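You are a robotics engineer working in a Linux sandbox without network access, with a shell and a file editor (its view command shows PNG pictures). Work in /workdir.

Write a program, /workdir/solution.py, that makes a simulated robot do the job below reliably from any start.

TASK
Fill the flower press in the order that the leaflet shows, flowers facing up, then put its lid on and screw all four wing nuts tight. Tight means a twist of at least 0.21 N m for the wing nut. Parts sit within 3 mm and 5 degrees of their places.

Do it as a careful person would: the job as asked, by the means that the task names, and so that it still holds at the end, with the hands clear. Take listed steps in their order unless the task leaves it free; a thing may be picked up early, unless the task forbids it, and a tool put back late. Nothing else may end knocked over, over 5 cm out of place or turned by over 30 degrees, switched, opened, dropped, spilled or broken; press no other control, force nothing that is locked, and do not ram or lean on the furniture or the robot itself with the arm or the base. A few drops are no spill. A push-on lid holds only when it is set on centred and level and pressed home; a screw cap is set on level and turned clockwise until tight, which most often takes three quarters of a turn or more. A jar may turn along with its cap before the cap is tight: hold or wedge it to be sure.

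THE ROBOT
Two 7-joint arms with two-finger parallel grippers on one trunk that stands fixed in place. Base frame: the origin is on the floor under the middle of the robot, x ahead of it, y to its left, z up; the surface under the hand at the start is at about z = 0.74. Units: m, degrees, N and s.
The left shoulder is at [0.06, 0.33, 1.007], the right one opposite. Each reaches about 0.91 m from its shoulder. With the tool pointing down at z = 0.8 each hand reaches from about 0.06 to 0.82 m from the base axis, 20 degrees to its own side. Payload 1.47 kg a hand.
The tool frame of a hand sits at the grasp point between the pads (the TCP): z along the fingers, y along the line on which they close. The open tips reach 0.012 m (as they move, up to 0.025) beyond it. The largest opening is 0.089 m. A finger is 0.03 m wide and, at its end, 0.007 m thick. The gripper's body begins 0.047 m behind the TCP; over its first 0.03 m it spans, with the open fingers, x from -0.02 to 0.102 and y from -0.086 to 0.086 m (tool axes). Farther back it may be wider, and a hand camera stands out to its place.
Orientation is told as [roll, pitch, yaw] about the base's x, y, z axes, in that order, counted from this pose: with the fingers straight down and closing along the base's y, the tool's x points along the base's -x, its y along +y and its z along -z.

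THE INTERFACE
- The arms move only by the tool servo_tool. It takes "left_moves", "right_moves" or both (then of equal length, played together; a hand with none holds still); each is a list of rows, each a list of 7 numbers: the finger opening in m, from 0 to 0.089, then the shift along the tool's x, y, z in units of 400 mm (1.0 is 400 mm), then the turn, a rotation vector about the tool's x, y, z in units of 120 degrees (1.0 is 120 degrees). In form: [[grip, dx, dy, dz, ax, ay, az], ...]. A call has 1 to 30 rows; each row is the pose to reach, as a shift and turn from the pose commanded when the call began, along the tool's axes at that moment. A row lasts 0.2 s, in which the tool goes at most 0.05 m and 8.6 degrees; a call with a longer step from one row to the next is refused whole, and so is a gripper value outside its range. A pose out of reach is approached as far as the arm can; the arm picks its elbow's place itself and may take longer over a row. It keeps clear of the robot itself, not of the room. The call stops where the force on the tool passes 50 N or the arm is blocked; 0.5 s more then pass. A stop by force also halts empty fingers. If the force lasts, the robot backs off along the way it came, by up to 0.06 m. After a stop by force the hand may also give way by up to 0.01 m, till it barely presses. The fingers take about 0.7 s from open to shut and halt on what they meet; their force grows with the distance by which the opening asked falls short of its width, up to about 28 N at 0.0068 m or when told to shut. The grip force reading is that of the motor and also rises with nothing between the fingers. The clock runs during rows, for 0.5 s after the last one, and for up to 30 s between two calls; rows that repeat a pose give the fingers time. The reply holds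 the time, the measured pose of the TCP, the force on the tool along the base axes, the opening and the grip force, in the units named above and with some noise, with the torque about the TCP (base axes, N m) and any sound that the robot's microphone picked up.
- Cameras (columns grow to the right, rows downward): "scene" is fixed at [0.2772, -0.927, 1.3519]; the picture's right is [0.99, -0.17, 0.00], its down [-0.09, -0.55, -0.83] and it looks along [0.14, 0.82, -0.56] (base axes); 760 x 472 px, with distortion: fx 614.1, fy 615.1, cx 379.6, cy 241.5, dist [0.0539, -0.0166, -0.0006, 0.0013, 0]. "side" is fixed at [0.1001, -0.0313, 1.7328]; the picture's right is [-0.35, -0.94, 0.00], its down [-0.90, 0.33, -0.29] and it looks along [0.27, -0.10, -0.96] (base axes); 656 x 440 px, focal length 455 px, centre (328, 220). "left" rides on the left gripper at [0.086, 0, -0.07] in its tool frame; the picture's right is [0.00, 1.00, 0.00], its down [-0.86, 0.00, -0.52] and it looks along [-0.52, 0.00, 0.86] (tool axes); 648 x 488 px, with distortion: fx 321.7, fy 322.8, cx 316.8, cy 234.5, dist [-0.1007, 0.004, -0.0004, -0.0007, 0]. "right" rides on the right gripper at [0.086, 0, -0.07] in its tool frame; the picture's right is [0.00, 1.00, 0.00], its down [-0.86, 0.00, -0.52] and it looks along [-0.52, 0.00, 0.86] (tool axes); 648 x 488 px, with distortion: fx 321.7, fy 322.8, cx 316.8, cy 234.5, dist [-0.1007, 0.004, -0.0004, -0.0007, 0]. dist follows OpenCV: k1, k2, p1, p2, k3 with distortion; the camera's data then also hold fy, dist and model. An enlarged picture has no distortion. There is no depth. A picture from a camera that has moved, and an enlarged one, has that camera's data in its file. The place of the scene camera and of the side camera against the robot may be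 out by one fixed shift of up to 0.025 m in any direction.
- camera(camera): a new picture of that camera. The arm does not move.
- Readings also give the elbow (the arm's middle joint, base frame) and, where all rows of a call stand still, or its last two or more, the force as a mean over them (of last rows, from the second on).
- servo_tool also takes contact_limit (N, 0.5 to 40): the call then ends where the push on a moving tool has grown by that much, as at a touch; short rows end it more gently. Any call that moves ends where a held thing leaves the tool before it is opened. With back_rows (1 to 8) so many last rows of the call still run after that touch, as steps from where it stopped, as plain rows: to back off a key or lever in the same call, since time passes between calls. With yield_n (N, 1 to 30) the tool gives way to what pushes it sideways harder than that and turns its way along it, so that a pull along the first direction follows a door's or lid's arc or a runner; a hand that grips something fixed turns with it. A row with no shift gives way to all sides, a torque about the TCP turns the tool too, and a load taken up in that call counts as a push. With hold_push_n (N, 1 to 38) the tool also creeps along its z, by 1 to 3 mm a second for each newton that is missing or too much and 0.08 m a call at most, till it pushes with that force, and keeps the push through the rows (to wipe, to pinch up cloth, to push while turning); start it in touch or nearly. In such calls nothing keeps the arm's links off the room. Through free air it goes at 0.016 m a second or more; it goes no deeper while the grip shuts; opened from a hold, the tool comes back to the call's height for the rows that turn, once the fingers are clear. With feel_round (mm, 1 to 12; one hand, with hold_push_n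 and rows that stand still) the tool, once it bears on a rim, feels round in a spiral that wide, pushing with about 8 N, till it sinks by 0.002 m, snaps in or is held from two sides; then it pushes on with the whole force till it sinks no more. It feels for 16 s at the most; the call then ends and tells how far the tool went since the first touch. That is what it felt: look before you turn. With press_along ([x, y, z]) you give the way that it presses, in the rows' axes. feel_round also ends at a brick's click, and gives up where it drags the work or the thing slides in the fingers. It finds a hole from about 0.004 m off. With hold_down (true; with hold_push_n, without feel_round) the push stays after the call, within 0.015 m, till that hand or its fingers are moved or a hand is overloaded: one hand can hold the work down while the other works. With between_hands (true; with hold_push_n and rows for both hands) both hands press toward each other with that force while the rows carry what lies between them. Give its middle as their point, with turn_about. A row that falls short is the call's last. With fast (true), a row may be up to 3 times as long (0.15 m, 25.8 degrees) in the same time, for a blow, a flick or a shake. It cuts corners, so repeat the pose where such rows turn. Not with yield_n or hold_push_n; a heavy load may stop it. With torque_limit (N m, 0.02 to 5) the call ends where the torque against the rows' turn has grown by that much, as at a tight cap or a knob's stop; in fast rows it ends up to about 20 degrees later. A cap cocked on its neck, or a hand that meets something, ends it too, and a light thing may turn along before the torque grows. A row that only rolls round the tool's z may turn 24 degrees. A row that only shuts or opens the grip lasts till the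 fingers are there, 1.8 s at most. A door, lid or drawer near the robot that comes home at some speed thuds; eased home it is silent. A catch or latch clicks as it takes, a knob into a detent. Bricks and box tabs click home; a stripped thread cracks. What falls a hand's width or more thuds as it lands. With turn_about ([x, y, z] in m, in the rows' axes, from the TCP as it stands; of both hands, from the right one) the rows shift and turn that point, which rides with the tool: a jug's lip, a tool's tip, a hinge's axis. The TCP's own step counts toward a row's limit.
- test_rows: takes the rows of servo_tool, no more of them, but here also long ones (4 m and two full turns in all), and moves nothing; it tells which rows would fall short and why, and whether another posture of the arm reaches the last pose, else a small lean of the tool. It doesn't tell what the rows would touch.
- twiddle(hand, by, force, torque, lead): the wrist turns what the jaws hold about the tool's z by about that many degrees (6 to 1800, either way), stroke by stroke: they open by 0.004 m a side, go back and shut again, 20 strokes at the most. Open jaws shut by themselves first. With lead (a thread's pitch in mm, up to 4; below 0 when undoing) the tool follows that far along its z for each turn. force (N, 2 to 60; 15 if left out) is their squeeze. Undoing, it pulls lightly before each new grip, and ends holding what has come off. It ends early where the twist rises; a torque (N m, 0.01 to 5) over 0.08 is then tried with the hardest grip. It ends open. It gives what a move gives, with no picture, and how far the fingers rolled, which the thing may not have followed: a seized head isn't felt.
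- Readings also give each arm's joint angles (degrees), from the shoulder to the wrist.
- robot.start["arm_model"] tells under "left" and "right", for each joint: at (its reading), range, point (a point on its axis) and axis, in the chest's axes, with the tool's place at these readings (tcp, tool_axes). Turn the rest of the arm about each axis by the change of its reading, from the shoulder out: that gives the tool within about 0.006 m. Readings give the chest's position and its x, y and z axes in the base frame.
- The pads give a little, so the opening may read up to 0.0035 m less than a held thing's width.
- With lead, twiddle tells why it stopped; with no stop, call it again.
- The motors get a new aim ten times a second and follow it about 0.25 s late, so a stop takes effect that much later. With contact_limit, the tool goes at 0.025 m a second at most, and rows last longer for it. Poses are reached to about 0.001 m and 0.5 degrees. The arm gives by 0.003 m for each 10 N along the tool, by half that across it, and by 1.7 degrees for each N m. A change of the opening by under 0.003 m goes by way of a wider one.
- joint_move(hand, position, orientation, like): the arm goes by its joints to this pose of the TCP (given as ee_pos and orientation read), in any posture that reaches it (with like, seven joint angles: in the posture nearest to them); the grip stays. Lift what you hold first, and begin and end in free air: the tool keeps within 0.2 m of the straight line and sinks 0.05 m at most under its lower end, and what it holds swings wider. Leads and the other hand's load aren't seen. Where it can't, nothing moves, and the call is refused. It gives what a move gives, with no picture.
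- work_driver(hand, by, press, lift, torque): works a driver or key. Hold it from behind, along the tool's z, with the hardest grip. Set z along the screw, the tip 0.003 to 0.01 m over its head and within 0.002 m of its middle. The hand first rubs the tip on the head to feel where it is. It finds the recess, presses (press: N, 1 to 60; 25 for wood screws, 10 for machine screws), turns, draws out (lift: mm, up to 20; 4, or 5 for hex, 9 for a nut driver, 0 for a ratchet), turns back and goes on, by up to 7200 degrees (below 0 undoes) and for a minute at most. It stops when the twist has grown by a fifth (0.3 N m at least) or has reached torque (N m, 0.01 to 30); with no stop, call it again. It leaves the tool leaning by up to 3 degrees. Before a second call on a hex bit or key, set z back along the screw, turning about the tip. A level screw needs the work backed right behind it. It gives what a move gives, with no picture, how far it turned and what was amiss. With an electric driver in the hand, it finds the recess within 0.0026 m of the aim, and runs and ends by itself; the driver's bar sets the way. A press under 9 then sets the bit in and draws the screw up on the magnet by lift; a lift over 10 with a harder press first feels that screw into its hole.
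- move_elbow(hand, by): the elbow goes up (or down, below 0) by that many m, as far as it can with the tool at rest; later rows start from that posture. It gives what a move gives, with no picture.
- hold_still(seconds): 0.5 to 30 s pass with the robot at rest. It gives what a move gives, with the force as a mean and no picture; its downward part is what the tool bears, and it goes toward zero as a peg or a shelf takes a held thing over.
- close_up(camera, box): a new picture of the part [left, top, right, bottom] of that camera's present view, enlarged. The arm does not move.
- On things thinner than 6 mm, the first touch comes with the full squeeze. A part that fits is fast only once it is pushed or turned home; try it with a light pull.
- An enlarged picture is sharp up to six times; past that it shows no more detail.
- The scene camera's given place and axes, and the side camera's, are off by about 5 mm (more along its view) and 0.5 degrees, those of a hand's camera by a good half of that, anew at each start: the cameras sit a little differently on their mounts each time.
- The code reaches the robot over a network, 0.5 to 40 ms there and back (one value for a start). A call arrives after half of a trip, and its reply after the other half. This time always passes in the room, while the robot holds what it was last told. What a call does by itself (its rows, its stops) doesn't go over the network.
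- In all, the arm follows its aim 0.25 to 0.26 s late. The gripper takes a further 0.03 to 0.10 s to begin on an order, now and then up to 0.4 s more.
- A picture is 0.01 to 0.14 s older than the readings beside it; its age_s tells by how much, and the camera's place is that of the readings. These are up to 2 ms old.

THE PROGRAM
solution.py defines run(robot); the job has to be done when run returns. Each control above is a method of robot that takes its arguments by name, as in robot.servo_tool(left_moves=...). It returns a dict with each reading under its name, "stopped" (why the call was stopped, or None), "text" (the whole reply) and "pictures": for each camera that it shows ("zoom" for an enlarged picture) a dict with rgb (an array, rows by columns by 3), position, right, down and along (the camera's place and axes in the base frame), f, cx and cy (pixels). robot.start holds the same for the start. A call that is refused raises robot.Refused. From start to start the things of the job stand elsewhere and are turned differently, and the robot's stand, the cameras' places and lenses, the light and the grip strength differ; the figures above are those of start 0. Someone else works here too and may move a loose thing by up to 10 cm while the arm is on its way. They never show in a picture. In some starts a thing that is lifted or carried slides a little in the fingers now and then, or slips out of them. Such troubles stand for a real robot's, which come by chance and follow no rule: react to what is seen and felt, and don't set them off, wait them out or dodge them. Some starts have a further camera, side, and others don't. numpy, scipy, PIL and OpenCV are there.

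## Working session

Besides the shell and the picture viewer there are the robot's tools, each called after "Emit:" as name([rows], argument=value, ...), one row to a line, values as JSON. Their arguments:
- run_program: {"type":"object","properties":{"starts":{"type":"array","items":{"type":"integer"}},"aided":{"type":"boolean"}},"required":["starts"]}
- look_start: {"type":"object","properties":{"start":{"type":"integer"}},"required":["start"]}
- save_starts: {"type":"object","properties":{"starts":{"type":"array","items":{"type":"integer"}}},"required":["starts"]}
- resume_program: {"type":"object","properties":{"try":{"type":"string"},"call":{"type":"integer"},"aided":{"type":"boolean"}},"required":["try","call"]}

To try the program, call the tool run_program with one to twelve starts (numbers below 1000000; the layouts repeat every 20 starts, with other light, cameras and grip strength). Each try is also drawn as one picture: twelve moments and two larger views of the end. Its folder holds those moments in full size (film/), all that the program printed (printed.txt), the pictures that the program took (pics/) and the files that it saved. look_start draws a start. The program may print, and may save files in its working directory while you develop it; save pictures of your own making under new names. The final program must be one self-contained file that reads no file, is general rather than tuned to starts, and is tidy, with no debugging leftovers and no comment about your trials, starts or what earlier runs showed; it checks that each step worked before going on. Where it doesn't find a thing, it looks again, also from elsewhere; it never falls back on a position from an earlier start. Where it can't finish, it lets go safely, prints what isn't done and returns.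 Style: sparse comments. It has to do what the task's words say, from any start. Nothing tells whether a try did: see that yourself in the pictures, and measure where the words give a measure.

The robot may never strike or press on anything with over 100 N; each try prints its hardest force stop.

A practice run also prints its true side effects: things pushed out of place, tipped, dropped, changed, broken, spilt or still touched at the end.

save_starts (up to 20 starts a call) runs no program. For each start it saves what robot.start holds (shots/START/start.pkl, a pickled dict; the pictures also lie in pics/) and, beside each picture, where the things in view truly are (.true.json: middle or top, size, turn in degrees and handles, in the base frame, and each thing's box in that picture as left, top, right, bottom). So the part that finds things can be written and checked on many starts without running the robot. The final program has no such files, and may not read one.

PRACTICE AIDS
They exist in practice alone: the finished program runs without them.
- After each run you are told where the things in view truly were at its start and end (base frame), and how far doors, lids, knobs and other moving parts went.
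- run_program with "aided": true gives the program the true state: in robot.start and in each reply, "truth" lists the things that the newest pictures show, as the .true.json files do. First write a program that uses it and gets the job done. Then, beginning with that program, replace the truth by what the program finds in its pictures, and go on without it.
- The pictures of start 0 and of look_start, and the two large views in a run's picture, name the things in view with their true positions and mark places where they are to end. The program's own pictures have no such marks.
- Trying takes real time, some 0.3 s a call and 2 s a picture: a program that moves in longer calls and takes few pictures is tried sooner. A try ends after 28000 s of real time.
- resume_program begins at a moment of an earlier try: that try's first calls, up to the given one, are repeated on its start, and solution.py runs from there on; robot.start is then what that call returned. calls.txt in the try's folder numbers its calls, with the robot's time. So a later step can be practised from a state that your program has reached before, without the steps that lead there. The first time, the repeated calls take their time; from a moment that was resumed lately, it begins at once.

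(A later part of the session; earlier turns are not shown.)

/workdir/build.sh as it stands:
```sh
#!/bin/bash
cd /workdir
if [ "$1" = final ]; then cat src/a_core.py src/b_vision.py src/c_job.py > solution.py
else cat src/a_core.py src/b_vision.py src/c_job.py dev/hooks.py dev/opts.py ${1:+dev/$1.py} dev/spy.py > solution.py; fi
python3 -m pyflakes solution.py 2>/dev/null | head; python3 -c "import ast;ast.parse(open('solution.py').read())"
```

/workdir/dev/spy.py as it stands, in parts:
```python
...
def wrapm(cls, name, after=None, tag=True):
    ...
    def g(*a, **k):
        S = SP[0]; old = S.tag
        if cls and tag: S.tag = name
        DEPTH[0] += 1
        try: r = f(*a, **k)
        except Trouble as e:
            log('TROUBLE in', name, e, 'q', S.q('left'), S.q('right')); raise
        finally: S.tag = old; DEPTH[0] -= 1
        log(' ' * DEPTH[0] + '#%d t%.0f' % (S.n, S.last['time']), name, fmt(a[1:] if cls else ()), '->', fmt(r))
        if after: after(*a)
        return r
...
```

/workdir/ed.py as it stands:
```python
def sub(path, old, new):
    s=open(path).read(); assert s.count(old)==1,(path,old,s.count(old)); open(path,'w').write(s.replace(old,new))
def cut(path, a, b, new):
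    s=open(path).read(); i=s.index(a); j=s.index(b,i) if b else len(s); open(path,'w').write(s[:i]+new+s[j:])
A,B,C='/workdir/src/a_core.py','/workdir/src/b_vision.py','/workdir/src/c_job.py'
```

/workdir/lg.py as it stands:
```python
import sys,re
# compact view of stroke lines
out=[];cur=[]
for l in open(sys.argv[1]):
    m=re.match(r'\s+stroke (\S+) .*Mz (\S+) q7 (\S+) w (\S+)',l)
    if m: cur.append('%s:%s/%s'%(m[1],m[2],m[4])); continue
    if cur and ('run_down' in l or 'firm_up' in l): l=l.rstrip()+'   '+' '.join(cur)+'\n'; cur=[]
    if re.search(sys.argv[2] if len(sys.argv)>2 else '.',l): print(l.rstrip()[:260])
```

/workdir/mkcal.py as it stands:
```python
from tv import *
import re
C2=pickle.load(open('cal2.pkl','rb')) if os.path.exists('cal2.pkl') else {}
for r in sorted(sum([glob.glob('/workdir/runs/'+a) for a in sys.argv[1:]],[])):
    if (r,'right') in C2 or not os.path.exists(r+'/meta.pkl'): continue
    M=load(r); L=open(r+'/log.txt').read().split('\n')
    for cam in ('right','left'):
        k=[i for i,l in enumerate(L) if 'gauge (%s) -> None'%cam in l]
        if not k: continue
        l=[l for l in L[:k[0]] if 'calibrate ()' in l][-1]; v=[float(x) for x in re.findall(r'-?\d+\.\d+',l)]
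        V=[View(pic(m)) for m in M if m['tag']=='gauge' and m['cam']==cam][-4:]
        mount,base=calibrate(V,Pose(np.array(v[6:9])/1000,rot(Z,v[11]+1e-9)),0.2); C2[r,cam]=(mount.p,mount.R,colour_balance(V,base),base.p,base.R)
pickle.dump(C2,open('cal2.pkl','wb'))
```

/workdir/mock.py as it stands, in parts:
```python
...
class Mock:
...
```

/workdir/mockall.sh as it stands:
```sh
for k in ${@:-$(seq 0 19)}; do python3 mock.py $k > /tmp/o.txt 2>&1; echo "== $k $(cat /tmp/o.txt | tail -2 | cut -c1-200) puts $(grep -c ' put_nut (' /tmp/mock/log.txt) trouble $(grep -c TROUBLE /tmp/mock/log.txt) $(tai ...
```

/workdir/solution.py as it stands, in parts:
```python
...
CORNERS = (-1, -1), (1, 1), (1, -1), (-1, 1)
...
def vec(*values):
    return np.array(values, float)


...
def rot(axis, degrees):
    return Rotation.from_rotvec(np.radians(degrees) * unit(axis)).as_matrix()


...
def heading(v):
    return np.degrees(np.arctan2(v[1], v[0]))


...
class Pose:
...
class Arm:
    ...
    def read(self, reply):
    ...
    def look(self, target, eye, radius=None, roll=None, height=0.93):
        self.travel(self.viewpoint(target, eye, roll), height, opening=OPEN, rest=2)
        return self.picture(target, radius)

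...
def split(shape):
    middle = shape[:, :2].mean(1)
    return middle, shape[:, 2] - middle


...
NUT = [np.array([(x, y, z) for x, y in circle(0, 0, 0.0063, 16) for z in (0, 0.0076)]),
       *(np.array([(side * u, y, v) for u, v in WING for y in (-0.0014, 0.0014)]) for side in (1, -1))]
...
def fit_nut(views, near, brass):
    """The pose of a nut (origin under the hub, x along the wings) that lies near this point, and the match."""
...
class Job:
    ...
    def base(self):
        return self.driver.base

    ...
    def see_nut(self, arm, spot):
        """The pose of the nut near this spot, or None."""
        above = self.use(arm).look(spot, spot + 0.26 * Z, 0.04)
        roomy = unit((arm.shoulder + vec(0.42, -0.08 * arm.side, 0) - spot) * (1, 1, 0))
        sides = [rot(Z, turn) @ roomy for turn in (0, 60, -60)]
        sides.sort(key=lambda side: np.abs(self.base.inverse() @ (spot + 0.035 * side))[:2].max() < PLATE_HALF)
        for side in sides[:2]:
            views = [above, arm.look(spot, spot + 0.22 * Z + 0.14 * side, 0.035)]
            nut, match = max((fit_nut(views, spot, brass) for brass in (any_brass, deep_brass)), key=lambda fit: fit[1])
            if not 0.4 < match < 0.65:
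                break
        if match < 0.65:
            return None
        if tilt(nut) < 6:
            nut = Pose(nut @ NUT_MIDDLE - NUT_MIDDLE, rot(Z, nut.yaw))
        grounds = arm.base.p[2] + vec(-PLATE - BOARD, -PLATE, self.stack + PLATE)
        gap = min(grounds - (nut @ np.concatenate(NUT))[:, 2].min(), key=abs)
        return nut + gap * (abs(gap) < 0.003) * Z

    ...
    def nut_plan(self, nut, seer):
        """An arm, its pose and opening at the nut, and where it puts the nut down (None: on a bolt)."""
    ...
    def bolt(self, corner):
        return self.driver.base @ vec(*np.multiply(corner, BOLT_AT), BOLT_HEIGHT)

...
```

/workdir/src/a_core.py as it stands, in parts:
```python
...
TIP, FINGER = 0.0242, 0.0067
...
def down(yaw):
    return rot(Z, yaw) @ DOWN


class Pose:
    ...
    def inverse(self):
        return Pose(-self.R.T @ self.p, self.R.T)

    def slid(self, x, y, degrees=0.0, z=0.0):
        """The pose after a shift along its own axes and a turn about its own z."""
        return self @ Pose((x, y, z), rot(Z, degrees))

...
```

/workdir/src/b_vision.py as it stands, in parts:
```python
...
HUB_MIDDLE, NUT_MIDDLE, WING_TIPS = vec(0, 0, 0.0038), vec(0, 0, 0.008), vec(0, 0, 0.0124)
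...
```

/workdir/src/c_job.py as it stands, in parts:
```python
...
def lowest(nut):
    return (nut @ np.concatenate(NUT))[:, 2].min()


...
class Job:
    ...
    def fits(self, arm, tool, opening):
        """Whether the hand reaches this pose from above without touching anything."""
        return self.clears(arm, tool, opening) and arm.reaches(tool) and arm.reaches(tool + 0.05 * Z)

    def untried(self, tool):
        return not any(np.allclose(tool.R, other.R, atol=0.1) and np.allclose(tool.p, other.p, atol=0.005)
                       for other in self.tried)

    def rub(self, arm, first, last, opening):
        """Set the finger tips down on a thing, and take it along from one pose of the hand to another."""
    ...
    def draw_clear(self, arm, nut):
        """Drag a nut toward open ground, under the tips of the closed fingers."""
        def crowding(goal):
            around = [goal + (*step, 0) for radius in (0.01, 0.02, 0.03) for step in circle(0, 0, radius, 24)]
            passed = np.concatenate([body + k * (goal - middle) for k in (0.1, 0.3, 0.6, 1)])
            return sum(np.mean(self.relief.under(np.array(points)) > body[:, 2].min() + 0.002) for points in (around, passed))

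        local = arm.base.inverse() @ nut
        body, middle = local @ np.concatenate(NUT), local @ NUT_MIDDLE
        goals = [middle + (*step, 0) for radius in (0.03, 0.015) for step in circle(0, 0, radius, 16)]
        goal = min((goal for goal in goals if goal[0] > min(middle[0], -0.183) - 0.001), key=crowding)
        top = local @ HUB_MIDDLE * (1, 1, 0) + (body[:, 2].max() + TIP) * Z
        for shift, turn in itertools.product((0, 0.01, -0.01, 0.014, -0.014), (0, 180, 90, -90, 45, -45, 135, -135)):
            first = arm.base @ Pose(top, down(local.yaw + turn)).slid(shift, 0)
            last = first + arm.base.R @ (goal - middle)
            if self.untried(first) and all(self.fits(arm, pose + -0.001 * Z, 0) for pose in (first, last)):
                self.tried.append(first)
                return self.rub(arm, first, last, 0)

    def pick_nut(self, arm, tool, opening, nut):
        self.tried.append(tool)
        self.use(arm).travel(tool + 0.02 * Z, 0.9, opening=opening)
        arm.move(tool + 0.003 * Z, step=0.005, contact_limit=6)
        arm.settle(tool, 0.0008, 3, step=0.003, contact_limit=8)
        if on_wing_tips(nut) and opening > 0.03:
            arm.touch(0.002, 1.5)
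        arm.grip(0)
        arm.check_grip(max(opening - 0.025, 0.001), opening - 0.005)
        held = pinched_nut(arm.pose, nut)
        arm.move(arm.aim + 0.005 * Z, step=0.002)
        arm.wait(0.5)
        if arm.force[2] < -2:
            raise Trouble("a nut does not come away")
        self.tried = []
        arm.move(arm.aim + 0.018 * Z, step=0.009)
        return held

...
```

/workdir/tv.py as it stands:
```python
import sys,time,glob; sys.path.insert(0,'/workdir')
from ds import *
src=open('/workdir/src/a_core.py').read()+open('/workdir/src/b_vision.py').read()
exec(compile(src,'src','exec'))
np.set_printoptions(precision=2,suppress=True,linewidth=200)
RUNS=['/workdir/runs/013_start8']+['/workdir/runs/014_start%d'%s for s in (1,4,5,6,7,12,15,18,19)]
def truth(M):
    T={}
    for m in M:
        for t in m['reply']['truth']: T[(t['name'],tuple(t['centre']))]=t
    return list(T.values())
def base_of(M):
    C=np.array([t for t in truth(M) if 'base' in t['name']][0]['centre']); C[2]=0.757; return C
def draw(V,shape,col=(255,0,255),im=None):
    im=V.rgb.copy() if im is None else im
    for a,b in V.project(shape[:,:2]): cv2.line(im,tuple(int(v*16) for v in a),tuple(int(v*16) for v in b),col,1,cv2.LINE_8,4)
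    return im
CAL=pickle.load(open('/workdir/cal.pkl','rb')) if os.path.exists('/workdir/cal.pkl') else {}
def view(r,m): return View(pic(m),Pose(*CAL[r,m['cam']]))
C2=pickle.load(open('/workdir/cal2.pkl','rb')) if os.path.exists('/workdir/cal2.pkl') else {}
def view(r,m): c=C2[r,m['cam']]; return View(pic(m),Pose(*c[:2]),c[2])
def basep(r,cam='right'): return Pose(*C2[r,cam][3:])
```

```bash
cd /workdir; cat > e3.py <<'EOF'
from ed import *
sub(C,'''        for side in sides[:2]:
            views = [above, arm.look(spot, spot + 0.22 * Z + 0.14 * side, 0.035)]
            nut, match = max((fit_nut(views, spot, brass) for brass in (any_brass, deep_brass)), key=lambda fit: fit[1])
            if not 0.4 < match < 0.65:
                break
        if match < 0.65:
            return None
''','''        fits = []
        for side in sides[:2]:
            views = [above, arm.look(spot, spot + 0.22 * Z + 0.14 * side, 0.035)]
            fits += [fit_nut(views, spot, brass) for brass in (any_brass, deep_brass)]
            nut, match = max(fits, key=lambda fit: fit[1])
            if not 0.4 < match < 0.65:
                break
        if match < 0.6 or any(np.linalg.norm(nut.p - self.bolt(corner)) < 0.008 for corner in self.wings):
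            return None
''')
EOF
python3 e3.py; ./build.sh final; cat > tx6.py <<'EOF'
import sys; from mock import *
exec(open('solution.py').read())
rng=np.random.default_rng(1)
def setup(k,nw):
    M=Mock(k); j=Job(M); C=np.array([t for t in M.start['truth'] if 'base' in t['name']][0]['centre']); C[2]=.757
    j.driver=j.right; j.right.base=Pose(C); j.left.base=Pose(C); j.stack=.015; j.lid=Pose(.024*Z)
    j.holders=[vec(x,y,0) for x,y in [(-.12,.325),(-.045,.325),(.03,.325),(.0345,-.175),(-.0405,-.315),(-.1155,-.19)]]
    j.wings={c:rng.uniform(0,180) for c in CORNERS[:nw]}; j.rubs=[]; j.rub=lambda a,f,l,o: j.rubs.append((f,l)); return j
def plan(j,nut):
    j.rubs.clear(); j.tried=[]
    try: a,t,o,p=j.nut_plan(nut,j.right); return 'grip %.3f'%o
    except Trouble: return 'rub %s'%np.round((j.rubs[0][1].p-j.rubs[0][0].p)[:2]*1000) if j.rubs else 'NONE'
def P(x,y,z,*r): return Pose(vec(x,y,z)/1000,Rotation.from_rotvec(r,degrees=True).as_matrix())
j=setup(7,3); j.wings={CORNERS[0]:88,CORNERS[1]:-70,CORNERS[2]:91}
print(plan(j,Pose((.430,-.058,.798),rot(Z,103)@rot(X,180))))
print(plan(j,P(487.3,-58.5,787.9,52.5,78.2,55.5)))
import collections
for lean in (0,90,119,180):
    cnt=collections.Counter(); bad=[]
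    for it in range(30):
        j=setup(int(rng.integers(20)),int(rng.integers(4))); 
        while True:
            x,y=rng.uniform(-.06,.06,2); R=rot(Z,rng.uniform(0,360))@rot(X,lean+1e-6); n=Pose((x,y,0),R); n=n+(.024-lowest(n))*Z; b=n@np.concatenate(NUT)
            if ((np.abs(b[:,0])>.0092)|(np.abs(b[:,1])>.056)).all() and np.ptp(np.sign(b[:,0]))==0 and min(np.hypot(*(b[:,:2]-np.multiply(c,.053)).T).min() for c in CORNERS)>.008: break
        r=plan(j,j.base@n); cnt[r.split(' [')[0]]+=1
        if r=='NONE': bad.append((round(x*1000),round(y*1000),round(heading(R[:,0])),len(j.wings)))
    print(lean,dict(cnt),bad,flush=True)
EOF
time python3 tx6.py
```

```text
grip 0.020
NONE
0 {'grip 0.011': 25, 'rub': 3, 'grip 0.023': 2} []
90 {'NONE': 5, 'grip 0.016': 15, 'rub': 10} [(-17, -49, -144, 3), (-25, -48, -93, 1), (34, 50, -119, 3), (40, -39, -134, 3), (-36, -48, 142, 3)]
119 {'grip 0.016': 13, 'grip 0.038': 12, 'NONE': 1, 'rub': 4} [(-34, -39, 26, 3)]
180 {'grip 0.020': 20, 'rub': 10} []
real	0m21.623s
user	0m19.891s
sys	0m0.903s
```

```bash
cd /workdir; cat > e4.py <<'EOF'
from ed import *
s=open(C).read()
a=s.index("        goal = min((goal for goal in goals if goal[0]"); b=s.index("    def pick_nut")
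s=s[:a]+'''        goals = sorted((goal for goal in goals if goal[0] > min(middle[0], -0.183) - 0.001), key=crowding)
        shifts = sorted(np.mgrid[-20:21:5, -10:11:5].reshape(2, -1).T / 1000, key=lambda shift: np.hypot(*shift * (1, 3)))
        for goal, shift, turn in itertools.product(goals[:10], shifts, (0, 180, 90, -90, 45, -45, 135, -135)):
            tips = Pose(local @ HUB_MIDDLE * (1, 1, 0), down(local.yaw + turn)).slid(*shift)
            covered = body[(np.abs(tips.inverse() @ body) < (0.0135, 0.0055, 1)).all(1)]
            first = arm.base @ tips + (covered[:, 2].max(initial=-1) + TIP) * Z
            last = first + arm.base.R @ (goal - middle)
            if self.untried(first) and all(self.fits(arm, pose + -0.001 * Z, 0) for pose in (first, last)):
                self.tried.append(first)
                self.rub(arm, first, last, 0)
                return

'''+s[b:]
open(C,'w').write(s)
EOF
python3 e4.py; ./build.sh final; time python3 tx6.py
```

```text
grip 0.020
rub [28. 11.]
0 {'grip 0.011': 25, 'rub': 3, 'grip 0.023': 2} []
90 {'NONE': 1, 'rub': 14, 'grip 0.016': 15} [(-17, -49, -144, 3)]
119 {'grip 0.016': 13, 'grip 0.038': 12, 'rub': 5} []
180 {'grip 0.020': 20, 'rub': 10} []
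real	0m25.112s
user	0m23.586s
sys	0m0.805s
```

```bash
cd /workdir
./build.sh; time bash mockall.sh 1 7 8 14 16
```

```text
== 1  puts 3 trouble 0 END t954 real 7 calls 507
== 7  puts 2 trouble 0 END t884 real 7 calls 476
== 8  puts 2 trouble 0 END t896 real 6 calls 478
== 14  puts 2 trouble 0 END t872 real 7 calls 473
== 16  puts 2 trouble 0 END t886 real 6 calls 476
real	0m37.449s
user	0m33.831s
sys	0m1.694s
```

Emit:
run_program(starts=[212,213,214,215,216,217,218,219,221,223,227,228])

```text
start 212: the program ran to its end; ended at 1322 s after 616 calls; force stops 0; side effects: none; picture: runs/033_start212/film.png
truly, at the start (base frame, m): corrugated card middle [0.41, 0.29, 0.808], turned -90.0 degrees; pansy blotter middle [0.564, -0.21, 0.808], turned -90.0 degrees; corrugated card middle [0.485, 0.29, 0.808], turned -90.0 degrees; fern blotter middle [0.489, -0.35, 0.808], turned -90.0 degrees; corrugated card middle [0.56, 0.29, 0.808], turned -90.0 degrees; marigold blotter middle [0.414, -0.225, 0.808], turned -90.0 degrees; flower press lid middle [0.55, 0.133, 0.76], turned -90.0 degrees; wing nut middle [0.459, -0.131, 0.756], turned -52.0 degrees; wing nut middle [0.592, 0.24, 0.756], turned -115.0 degrees; wing nut middle [0.399, -0.31, 0.756], turned -7.0 degrees; wing nut middle [0.346, -0.218, 0.748], turned -24.0 degrees; flower press base middle [0.53, -0.035, 0.768], turned -90.0 degrees; flower press drawing board middle [0.52, -0.035, 0.75], turned -90.0 degrees; flower press leaflet middle [0.819, 0.065, 0.873], turned -89.0 degrees
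truly, at the end (base frame, m): corrugated card middle [0.53, -0.036, 0.768], turned -92.0 degrees; pansy blotter middle [0.532, -0.034, 0.761], turned -91.0 degrees; corrugated card middle [0.531, -0.036, 0.763], turned -91.0 degrees; fern blotter middle [0.53, -0.035, 0.766], turned -91.0 degrees; corrugated card middle [0.53, -0.036, 0.758], turned -90.0 degrees; marigold blotter middle [0.53, -0.035, 0.771], turned -92.0 degrees; flower press lid middle [0.53, -0.035, 0.784], turned -91.0 degrees; wing nut middle [0.582, -0.088, 0.789], turned 166.0 degrees; wing nut middle [0.584, 0.017, 0.789], turned 176.0 degrees; wing nut middle [0.478, 0.019, 0.789], turned -1.0 degrees; wing nut middle [0.476, -0.087, 0.789], turned 173.0 degrees

start 213: the program ran to its end; ended at 1354 s after 642 calls; force stops 0; side effects: none; picture: runs/033_start213/film.png
truly, at the start (base frame, m): corrugated card middle [0.46, 0.24, 0.808], turned -90.0 degrees; pansy blotter middle [0.614, -0.26, 0.808], turned -90.0 degrees; corrugated card middle [0.535, 0.24, 0.808], turned -90.0 degrees; fern blotter middle [0.539, -0.4, 0.808], turned -90.0 degrees; corrugated card middle [0.61, 0.24, 0.808], turned -90.0 degrees; marigold blotter middle [0.464, -0.275, 0.808], turned -90.0 degrees; flower press lid middle [0.6, 0.083, 0.76], turned -90.0 degrees; wing nut middle [0.705, 0.047, 0.756], turned -6.0 degrees; wing nut middle [0.486, -0.108, 0.756], turned -145.0 degrees; wing nut middle [0.579, -0.281, 0.756], turned 151.0 degrees; wing nut middle [0.411, -0.267, 0.748], turned -118.0 degrees; flower press base middle [0.58, -0.085, 0.768], turned -90.0 degrees; flower press drawing board middle [0.57, -0.085, 0.75], turned -90.0 degrees; flower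 press leaflet middle [0.852, -0.144, 0.873], turned -94.0 degrees
truly, at the end (base frame, m): corrugated card middle [0.581, -0.086, 0.768], turned -92.0 degrees; pansy blotter middle [0.581, -0.084, 0.761], turned -91.0 degrees; corrugated card middle [0.58, -0.085, 0.763], turned -92.0 degrees; fern blotter middle [0.581, -0.084, 0.766], turned -92.0 degrees; corrugated card middle [0.581, -0.086, 0.758], turned -92.0 degrees; marigold blotter middle [0.58, -0.085, 0.771], turned -92.0 degrees; flower press lid middle [0.581, -0.085, 0.784], turned -91.0 degrees; wing nut middle [0.528, -0.031, 0.789], turned -177.0 degrees; wing nut middle [0.527, -0.137, 0.789], turned -10.0 degrees; wing nut middle [0.634, -0.032, 0.789], turned -8.0 degrees; wing nut middle [0.633, -0.138, 0.789], turned 153.0 degrees

start 214: the program ran to its end; ended at 1353 s after 629 calls; force stops 0; side effects: none; picture: runs/033_start214/film.png
truly, at the start (base frame, m): corrugated card middle [0.51, 0.19, 0.808], turned -90.0 degrees; pansy blotter middle [0.665, -0.31, 0.808], turned -90.0 degrees; corrugated card middle [0.585, 0.19, 0.808], turned -90.0 degrees; fern blotter middle [0.59, -0.45, 0.808], turned -90.0 degrees; corrugated card middle [0.66, 0.19, 0.808], turned -90.0 degrees; marigold blotter middle [0.515, -0.325, 0.808], turned -90.0 degrees; flower press lid middle [0.621, 0.038, 0.76], turned 12.0 degrees; wing nut middle [0.724, -0.102, 0.756], turned -142.0 degrees; wing nut middle [0.757, -0.05, 0.756], turned -38.0 degrees; wing nut middle [0.444, -0.341, 0.748], turned 129.0 degrees; wing nut middle [0.462, 0.092, 0.749], turned 59.0 degrees; flower press base middle [0.63, -0.135, 0.768], turned -90.0 degrees; flower press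 drawing board middle [0.62, -0.135, 0.75], turned -90.0 degrees
truly, at the end (base frame, m): corrugated card middle [0.629, -0.133, 0.768], turned -90.0 degrees; pansy blotter middle [0.629, -0.135, 0.761], turned -90.0 degrees; corrugated card middle [0.63, -0.133, 0.763], turned -90.0 degrees; fern blotter middle [0.629, -0.134, 0.766], turned -91.0 degrees; corrugated card middle [0.629, -0.136, 0.758], turned -90.0 degrees; marigold blotter middle [0.629, -0.133, 0.771], turned -90.0 degrees; flower press lid middle [0.629, -0.134, 0.784], turned -90.0 degrees; wing nut middle [0.682, -0.188, 0.789], turned 157.0 degrees; wing nut middle [0.683, -0.082, 0.789], turned 173.0 degrees; wing nut middle [0.577, -0.081, 0.789], turned 4.0 degrees; wing nut middle [0.576, -0.187, 0.789], turned -21.0 degrees

start 215: the program ran to its end; ended at 1374 s after 629 calls; force stops 0; side effects: none; picture: runs/033_start215/film.png
truly, at the start (base frame, m): corrugated card middle [0.41, 0.29, 0.808], turned -90.0 degrees; pansy blotter middle [0.564, -0.21, 0.808], turned -90.0 degrees; corrugated card middle [0.485, 0.29, 0.808], turned -90.0 degrees; fern blotter middle [0.489, -0.35, 0.808], turned -90.0 degrees; corrugated card middle [0.56, 0.29, 0.808], turned -90.0 degrees; marigold blotter middle [0.414, -0.225, 0.808], turned -90.0 degrees; flower press lid middle [0.55, 0.133, 0.76], turned -90.0 degrees; wing nut middle [0.514, 0.266, 0.756], turned -79.0 degrees; wing nut middle [0.64, 0.026, 0.756], turned 178.0 degrees; wing nut middle [0.664, -0.199, 0.756], turned -13.0 degrees; wing nut middle [0.535, -0.292, 0.756], turned -144.0 degrees; flower press base middle [0.53, -0.035, 0.768], turned -90.0 degrees; flower press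 drawing board middle [0.52, -0.035, 0.75], turned -90.0 degrees
truly, at the end (base frame, m): corrugated card middle [0.53, -0.037, 0.768], turned -92.0 degrees; pansy blotter middle [0.527, -0.036, 0.761], turned -92.0 degrees; corrugated card middle [0.528, -0.035, 0.763], turned -90.0 degrees; fern blotter middle [0.527, -0.035, 0.766], turned -91.0 degrees; corrugated card middle [0.528, -0.037, 0.758], turned -91.0 degrees; marigold blotter middle [0.528, -0.037, 0.771], turned -94.0 degrees; flower press lid middle [0.529, -0.037, 0.784], turned 90.0 degrees; wing nut middle [0.476, 0.018, 0.789], turned -171.0 degrees; wing nut middle [0.581, -0.089, 0.789], turned 160.0 degrees; wing nut middle [0.475, -0.088, 0.789], turned 1.0 degrees; wing nut middle [0.582, 0.017, 0.789], turned 173.0 degrees

start 216: the program ran to its end; ended at 1303 s after 595 calls; force stops 0; side effects: none; picture: runs/033_start216/film.png
truly, at the start (base frame, m): corrugated card middle [0.51, 0.19, 0.808], turned -90.0 degrees; pansy blotter middle [0.664, -0.31, 0.808], turned -90.0 degrees; corrugated card middle [0.585, 0.19, 0.808], turned -90.0 degrees; fern blotter middle [0.589, -0.45, 0.808], turned -90.0 degrees; corrugated card middle [0.66, 0.19, 0.808], turned -90.0 degrees; marigold blotter middle [0.514, -0.325, 0.808], turned -90.0 degrees; flower press lid middle [0.65, 0.033, 0.76], turned -90.0 degrees; wing nut middle [0.757, -0.093, 0.756], turned -140.0 degrees; wing nut middle [0.742, -0.214, 0.756], turned 46.0 degrees; wing nut middle [0.707, -0.354, 0.756], turned -116.0 degrees; wing nut middle [0.495, -0.009, 0.756], turned 111.0 degrees
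truly, at the end (base frame, m): corrugated card middle [0.627, -0.136, 0.768], turned -90.0 degrees; pansy blotter middle [0.627, -0.134, 0.761], turned -91.0 degrees; corrugated card middle [0.627, -0.133, 0.763], turned -90.0 degrees; fern blotter middle [0.628, -0.133, 0.766], turned -90.0 degrees; corrugated card middle [0.627, -0.135, 0.758], turned -91.0 degrees; marigold blotter middle [0.626, -0.135, 0.771], turned -91.0 degrees; flower press lid middle [0.627, -0.135, 0.784], turned -90.0 degrees; wing nut middle [0.575, -0.081, 0.789], turned 158.0 degrees; wing nut middle [0.681, -0.188, 0.789], turned -37.0 degrees; wing nut middle [0.681, -0.082, 0.789], turned 162.0 degrees; wing nut middle [0.575, -0.187, 0.789], turned -40.0 degrees

start 217: the program ran to its end; ended at 1304 s after 625 calls; force stops 0; side effects: none; picture: runs/033_start217/film.png
truly, at the start (base frame, m): corrugated card middle [0.36, 0.09, 0.808], turned -90.0 degrees; pansy blotter middle [0.514, -0.41, 0.808], turned -90.0 degrees; corrugated card middle [0.435, 0.09, 0.808], turned -90.0 degrees; fern blotter middle [0.439, -0.55, 0.808], turned -90.0 degrees; corrugated card middle [0.51, 0.09, 0.808], turned -90.0 degrees; marigold blotter middle [0.364, -0.425, 0.808], turned -90.0 degrees; flower press lid middle [0.5, -0.067, 0.76], turned -90.0 degrees; wing nut middle [0.332, 0.118, 0.756], turned 129.0 degrees; wing nut middle [0.393, -0.094, 0.756], turned 136.0 degrees; wing nut middle [0.401, -0.032, 0.756], turned 99.0 degrees; wing nut middle [0.332, -0.556, 0.756], turned -158.0 degrees; flower press base middle [0.48, -0.235, 0.768], turned -90.0 degrees; flower press drawing board middle [0.47, -0.235, 0.75], turned -90.0 degrees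; flower press leaflet middle [0.772, -0.195, 0.873], turned -101.0 degrees
truly, at the end (base frame, m): corrugated card middle [0.479, -0.234, 0.768], turned -91.0 degrees; pansy blotter middle [0.479, -0.234, 0.761], turned -92.0 degrees; corrugated card middle [0.478, -0.234, 0.763], turned -92.0 degrees; fern blotter middle [0.479, -0.233, 0.766], turned -91.0 degrees; corrugated card middle [0.479, -0.235, 0.758], turned -91.0 degrees; marigold blotter middle [0.478, -0.234, 0.771], turned -91.0 degrees; flower press lid middle [0.479, -0.236, 0.784], turned -91.0 degrees; wing nut middle [0.427, -0.181, 0.789], turned -26.0 degrees; wing nut middle [0.533, -0.183, 0.789], turned -32.0 degrees; wing nut middle [0.425, -0.287, 0.789], turned -40.0 degrees; wing nut middle [0.531, -0.289, 0.789], turned 130.0 degrees; flower press base middle [0.479, -0.235, 0.768], turned -91.0 degrees; flower press drawing board middle [0.469, -0.235, 0.75], turned -90.0 degrees

start 218: the program ran to its end; ended at 1753 s after 831 calls; force stops 0; side effects: none; picture: runs/033_start218/film.png
truly, at the start (base frame, m): corrugated card middle [0.46, 0.14, 0.808], turned -90.0 degrees; pansy blotter middle [0.614, -0.36, 0.808], turned -90.0 degrees; corrugated card middle [0.535, 0.14, 0.808], turned -90.0 degrees; fern blotter middle [0.539, -0.5, 0.808], turned -90.0 degrees; corrugated card middle [0.61, 0.14, 0.808], turned -90.0 degrees; marigold blotter middle [0.464, -0.375, 0.808], turned -90.0 degrees; flower press lid middle [0.6, -0.017, 0.76], turned -90.0 degrees; wing nut middle [0.394, -0.307, 0.748], turned 57.0 degrees; wing nut middle [0.425, -0.238, 0.756], turned -177.0 degrees; wing nut middle [0.447, -0.466, 0.756], turned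 155.0 degrees; wing nut middle [0.447, -0.072, 0.756], turned -116.0 degrees; flower press base middle [0.58, -0.185, 0.768], turned -90.0 degrees; flower press drawing board middle [0.57, -0.185, 0.75], turned -90.0 degrees
truly, at the end (base frame, m): corrugated card middle [0.579, -0.185, 0.768], turned -92.0 degrees; pansy blotter middle [0.578, -0.185, 0.761], turned -91.0 degrees; corrugated card middle [0.579, -0.185, 0.763], turned -90.0 degrees; fern blotter middle [0.58, -0.186, 0.766], turned -90.0 degrees; corrugated card middle [0.579, -0.184, 0.758], turned -92.0 degrees; marigold blotter middle [0.578, -0.185, 0.771], turned -92.0 degrees; flower press lid middle [0.58, -0.186, 0.784], turned -91.0 degrees; wing nut middle [0.527, -0.131, 0.789], turned -19.0 degrees; wing nut middle [0.525, -0.237, 0.789], turned -31.0 degrees; wing nut middle [0.631, -0.239, 0.789], turned 150.0 degrees; wing nut middle [0.633, -0.133, 0.789], turned 173.0 degrees

start 219: the program ran to its end; ended at 1298 s after 621 calls; force stops 0; side effects: none; picture: runs/033_start219/film.png
truly, at the start (base frame, m): corrugated card middle [0.46, 0.19, 0.808], turned -90.0 degrees; pansy blotter middle [0.615, -0.31, 0.808], turned -90.0 degrees; corrugated card middle [0.535, 0.19, 0.808], turned -90.0 degrees; fern blotter middle [0.54, -0.45, 0.808], turned -90.0 degrees; corrugated card middle [0.61, 0.19, 0.808], turned -90.0 degrees; marigold blotter middle [0.465, -0.325, 0.808], turned -90.0 degrees; flower press lid middle [0.48, 0.037, 0.76], turned 77.0 degrees; wing nut middle [0.567, -0.238, 0.756], turned -63.0 degrees; wing nut middle [0.423, -0.33, 0.756], turned -137.0 degrees; wing nut middle [0.693, -0.279, 0.756], turned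 -88.0 degrees; wing nut middle [0.395, -0.373, 0.748], turned 136.0 degrees; flower press base middle [0.58, -0.135, 0.768], turned -90.0 degrees; flower press drawing board middle [0.57, -0.135, 0.75], turned -90.0 degrees
truly, at the end (base frame, m): corrugated card middle [0.58, -0.138, 0.768], turned -90.0 degrees; pansy blotter middle [0.58, -0.137, 0.761], turned -93.0 degrees; corrugated card middle [0.58, -0.137, 0.763], turned -91.0 degrees; fern blotter middle [0.581, -0.137, 0.766], turned -92.0 degrees; corrugated card middle [0.58, -0.138, 0.758], turned -92.0 degrees; marigold blotter middle [0.581, -0.135, 0.771], turned -92.0 degrees; flower press lid middle [0.581, -0.136, 0.784], turned -91.0 degrees; wing nut middle [0.632, -0.189, 0.789], turned 151.0 degrees; wing nut middle [0.527, -0.082, 0.789], turned 165.0 degrees; wing nut middle [0.526, -0.188, 0.789], turned 166.0 degrees; wing nut middle [0.633, -0.083, 0.789], turned -16.0 degrees

start 221: the program ran to its end; ended at 1670 s after 783 calls; force stops 0; side effects: none; picture: runs/033_start221/film.png
truly, at the start (base frame, m): corrugated card middle [0.51, 0.24, 0.808], turned -90.0 degrees; pansy blotter middle [0.664, -0.26, 0.808], turned -90.0 degrees; corrugated card middle [0.585, 0.24, 0.808], turned -90.0 degrees; fern blotter middle [0.589, -0.4, 0.808], turned -90.0 degrees; corrugated card middle [0.66, 0.24, 0.808], turned -90.0 degrees; marigold blotter middle [0.514, -0.275, 0.808], turned -90.0 degrees; flower press lid middle [0.65, 0.083, 0.76], turned -90.0 degrees; wing nut middle [0.54, 0.308, 0.756], turned -47.0 degrees; wing nut middle [0.759, 0.092, 0.756], turned -175.0 degrees; wing nut middle [0.731, -0.151, 0.756], turned 39.0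 degrees; wing nut middle [0.515, 0.035, 0.756], turned -75.0 degrees; flower press base middle [0.63, -0.085, 0.768], turned -90.0 degrees; flower press drawing board middle [0.62, -0.085, 0.75], turned -90.0 degrees
truly, at the end (base frame, m): corrugated card middle [0.631, -0.086, 0.768], turned -90.0 degrees; pansy blotter middle [0.632, -0.085, 0.761], turned -89.0 degrees; corrugated card middle [0.632, -0.086, 0.763], turned -91.0 degrees; fern blotter middle [0.632, -0.085, 0.766], turned -89.0 degrees; corrugated card middle [0.631, -0.087, 0.758], turned -90.0 degrees; marigold blotter middle [0.631, -0.086, 0.771], turned -91.0 degrees; flower press lid middle [0.632, -0.086, 0.784], turned 89.0 degrees; wing nut middle [0.577, -0.137, 0.789], turned 162.0 degrees; wing nut middle [0.683, -0.139, 0.789], turned -21.0 degrees; wing nut middle [0.579, -0.031, 0.789], turned -4.0 degrees; wing nut middle [0.685, -0.033, 0.789], turned 167.0 degrees

start 223: the program ran to its end; ended at 1314 s after 620 calls; force stops 0; side effects: none; picture: runs/033_start223/film.png
truly, at the start (base frame, m): corrugated card middle [0.46, 0.09, 0.808], turned -90.0 degrees; pansy blotter middle [0.614, -0.41, 0.808], turned -90.0 degrees; corrugated card middle [0.535, 0.09, 0.808], turned -90.0 degrees; fern blotter middle [0.539, -0.55, 0.808], turned -90.0 degrees; corrugated card middle [0.61, 0.09, 0.808], turned -90.0 degrees; marigold blotter middle [0.464, -0.425, 0.808], turned -90.0 degrees; flower press lid middle [0.6, -0.067, 0.76], turned -90.0 degrees; wing nut middle [0.641, 0.084, 0.756], turned -68.0 degrees; wing nut middle [0.674, -0.386, 0.756], turned -90.0 degrees; wing nut middle [0.484, -0.312, 0.756], turned -54.0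 degrees; wing nut middle [0.683, -0.231, 0.756], turned 164.0 degrees; flower press base middle [0.58, -0.235, 0.768], turned -90.0 degrees; flower press drawing board middle [0.57, -0.235, 0.75], turned -90.0 degrees
truly, at the end (base frame, m): corrugated card middle [0.578, -0.238, 0.768], turned -91.0 degrees; pansy blotter middle [0.58, -0.237, 0.761], turned -89.0 degrees; corrugated card middle [0.579, -0.239, 0.763], turned -90.0 degrees; fern blotter middle [0.578, -0.238, 0.766], turned -91.0 degrees; corrugated card middle [0.578, -0.238, 0.758], turned -91.0 degrees; marigold blotter middle [0.579, -0.237, 0.771], turned -90.0 degrees; flower press lid middle [0.579, -0.237, 0.784], turned -90.0 degrees; wing nut middle [0.632, -0.29, 0.789], turned 141.0 degrees; wing nut middle [0.526, -0.29, 0.789], turned 159.0 degrees; wing nut middle [0.632, -0.184, 0.789], turned 156.0 degrees; wing nut middle [0.526, -0.184, 0.789], turned -14.0 degrees

start 227: the program ran to its end; ended at 1451 s after 674 calls; force stops 0; side effects: none; picture: runs/033_start227/film.png
truly, at the start (base frame, m): corrugated card middle [0.36, 0.29, 0.808], turned -90.0 degrees; pansy blotter middle [0.514, -0.21, 0.808], turned -90.0 degrees; corrugated card middle [0.435, 0.29, 0.808], turned -90.0 degrees; fern blotter middle [0.439, -0.35, 0.808], turned -90.0 degrees; corrugated card middle [0.51, 0.29, 0.808], turned -90.0 degrees; marigold blotter middle [0.364, -0.225, 0.808], turned -90.0 degrees; flower press lid middle [0.5, 0.133, 0.76], turned -90.0 degrees; wing nut middle [0.573, -0.067, 0.756], turned -81.0 degrees; wing nut middle [0.359, 0.153, 0.756], turned 71.0 degrees; wing nut middle [0.393, 0.09, 0.756], turned -135.0 degrees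; wing nut middle [0.306, 0.215, 0.746], turned 96.0 degrees; flower press base middle [0.48, -0.035, 0.768], turned -90.0 degrees; flower press drawing board middle [0.47, -0.035, 0.75], turned -90.0 degrees; flower press leaflet middle [0.787, -0.02, 0.873], turned -84.0 degrees
truly, at the end (base frame, m): corrugated card middle [0.477, -0.036, 0.768], turned -95.0 degrees; pansy blotter middle [0.477, -0.036, 0.761], turned -91.0 degrees; corrugated card middle [0.476, -0.036, 0.763], turned -92.0 degrees; fern blotter middle [0.477, -0.036, 0.766], turned -91.0 degrees; corrugated card middle [0.478, -0.038, 0.758], turned -92.0 degrees; marigold blotter middle [0.477, -0.035, 0.771], turned -92.0 degrees; flower press lid middle [0.478, -0.036, 0.784], turned 90.0 degrees; wing nut middle [0.531, 0.016, 0.789], turned 176.0 degrees; wing nut middle [0.53, -0.09, 0.789], turned 164.0 degrees; wing nut middle [0.424, -0.088, 0.789], turned -42.0 degrees; wing nut middle [0.425, 0.018, 0.789], turned 14.0 degrees

start 228: the program ran to its end; ended at 1379 s after 647 calls; force stops 0; side effects: none; picture: runs/033_start228/film.png
truly, at the start (base frame, m): corrugated card middle [0.36, 0.19, 0.808], turned -90.0 degrees; pansy blotter middle [0.514, -0.31, 0.808], turned -90.0 degrees; corrugated card middle [0.435, 0.19, 0.808], turned -90.0 degrees; fern blotter middle [0.439, -0.45, 0.808], turned -90.0 degrees; corrugated card middle [0.51, 0.19, 0.808], turned -90.0 degrees; marigold blotter middle [0.364, -0.325, 0.808], turned -90.0 degrees; flower press lid middle [0.5, 0.033, 0.76], turned -90.0 degrees; wing nut middle [0.365, -0.01, 0.756], turned 85.0 degrees; wing nut middle [0.298, 0.085, 0.745], turned 101.0 degrees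; wing nut middle [0.566, -0.272, 0.756], turned -139.0 degrees; wing nut middle [0.473, -0.52, 0.756], turned -65.0 degrees; flower press base middle [0.48, -0.135, 0.768], turned -90.0 degrees; flower press drawing board middle [0.47, -0.135, 0.75], turned -90.0 degrees; flower press leaflet middle [0.77, -0.085, 0.873], turned -95.0 degrees
truly, at the end (base frame, m): corrugated card middle [0.478, -0.136, 0.768], turned -93.0 degrees; pansy blotter middle [0.478, -0.137, 0.761], turned -93.0 degrees; corrugated card middle [0.477, -0.136, 0.763], turned -92.0 degrees; fern blotter middle [0.477, -0.136, 0.766], turned -92.0 degrees; corrugated card middle [0.478, -0.136, 0.758], turned -94.0 degrees; marigold blotter middle [0.478, -0.136, 0.771], turned -93.0 degrees; flower press lid middle [0.479, -0.136, 0.784], turned 89.0 degrees; wing nut middle [0.531, -0.189, 0.789], turned -26.0 degrees; wing nut middle [0.425, -0.188, 0.789], turned -16.0 degrees; wing nut middle [0.532, -0.083, 0.789], turned 173.0 degrees; wing nut middle [0.426, -0.082, 0.789], turned -176.0 degrees
```

```bash
cd /workdir; cat tu3.py; python3 mkcal.py '033_*'; for d in runs/033_start*; do echo -n "${d: -3}: "; python3 lg.py $d/log.txt 'TROUBLE|drag' | sed 's/ q \[.*//; s/TROUBLE in /!/; s/; the commanded.*//' | awk '{ if ($0 ~ /^!/) {m=$0; sub(/^![a-z_]* /,"",m); if (m==last) next; last=m} else last=""; printf "%s; ", $0 }' | cut -c1-900; echo; done; ls runs/033_start227
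```

```text
from tv import *
import re
for s in sys.argv[1:]:
    r=glob.glob('/workdir/runs/*_start'+s)[-1]; M=load(r); L=open(r+'/log.txt').read()
    out=[]; h=0
    tops={int(n) for n in re.findall(r'#(\d+) t\d+ see_top',L)}
    first_lid=int(re.findall(r'#(\d+) t\d+ lid_is_on',L)[0])
    for m in M:
        if m['tag']=='overhead' and m['n']<=first_lid:
            v=view(r,m); base,a=locate(v,basep(r,m['cam']),BOLT_TIPS,0.008,2.5,0.0005)
            k=len([t for t in tops if t<m['n']]); z=np.cumsum([3,2,3,2,3,2,0])[k]/1000
            sh,ag=locate(v,base@Pose(z*Z),SHEET,0.006,10,0.0005); o=base.inverse()@sh
            out.append('%d[%d]:%.1f,%.1f,%.1f'%(m['n'],k,*(o.p[:2]*1000),o.yaw))
    print(s,' '.join(out))
212: !start_nut the right arm did not get through: stopped in row 13 (right hand): the held thing left the tool; 

213: !put_nut the left arm did not get through: stopped in row 3 (left hand): the held thing left the tool; 

214: !pick_nut the right hand does not hold what it should; 

215:    #211 t470 drag (P(-0.1,-1.8,15.0|0.0,0.0,-4.1) P(0.0,0.0,15.0|0.0,0.0,0.0)) -> None;    #221 t504 drag (P(-0.6,-1.3,15.0|0.0,0.0,-3.2) P(0.0,0.0,15.0|0.0,0.0,0.0)) -> None; !pick_nut the right hand does not hold what it should; 

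216: 
217: 
218: !carry_sheet the right arm did not get through: stopped in row 11 (right hand): the held thing left the tool; !nut_plan a nut lies where no hand can take it; !put_nut the right arm did not get through: stopped in row 19 (right hand): the held thing left the tool; !pick_nut the right hand does not hold what it should; !start_nut the right arm did not get through: stopped in row 15 (right hand): the held thing left the tool; 

219: 
221: !start_nut the right arm did not get through: stopped in row 1 (right hand): the held thing left the tool; !start_nut the right arm did not get through: stopped in row 2 (right hand): the held thing left the tool; !put_nut the right arm did not get through: stopped in row 6 (right hand): the held thing left the tool; 

223: !pick_nut the right hand does not hold what it should; 

227: !see_top the marigold does not lie face up in the press;    #262 t577 drag (P(0.1,1.3,15.0|0.0,0.0,-2.4) P(0.0,0.0,15.0|0.0,0.0,0.0)) -> None; 

228: !see_top the card does not lie face up in the press; !lower_lid the right arm did not get through: stopped in row 3 (right hand): the held thing left the tool; 

calls.txt
film
film.png
log.txt
meta.pkl
pics
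printed.txt
solution.py
```

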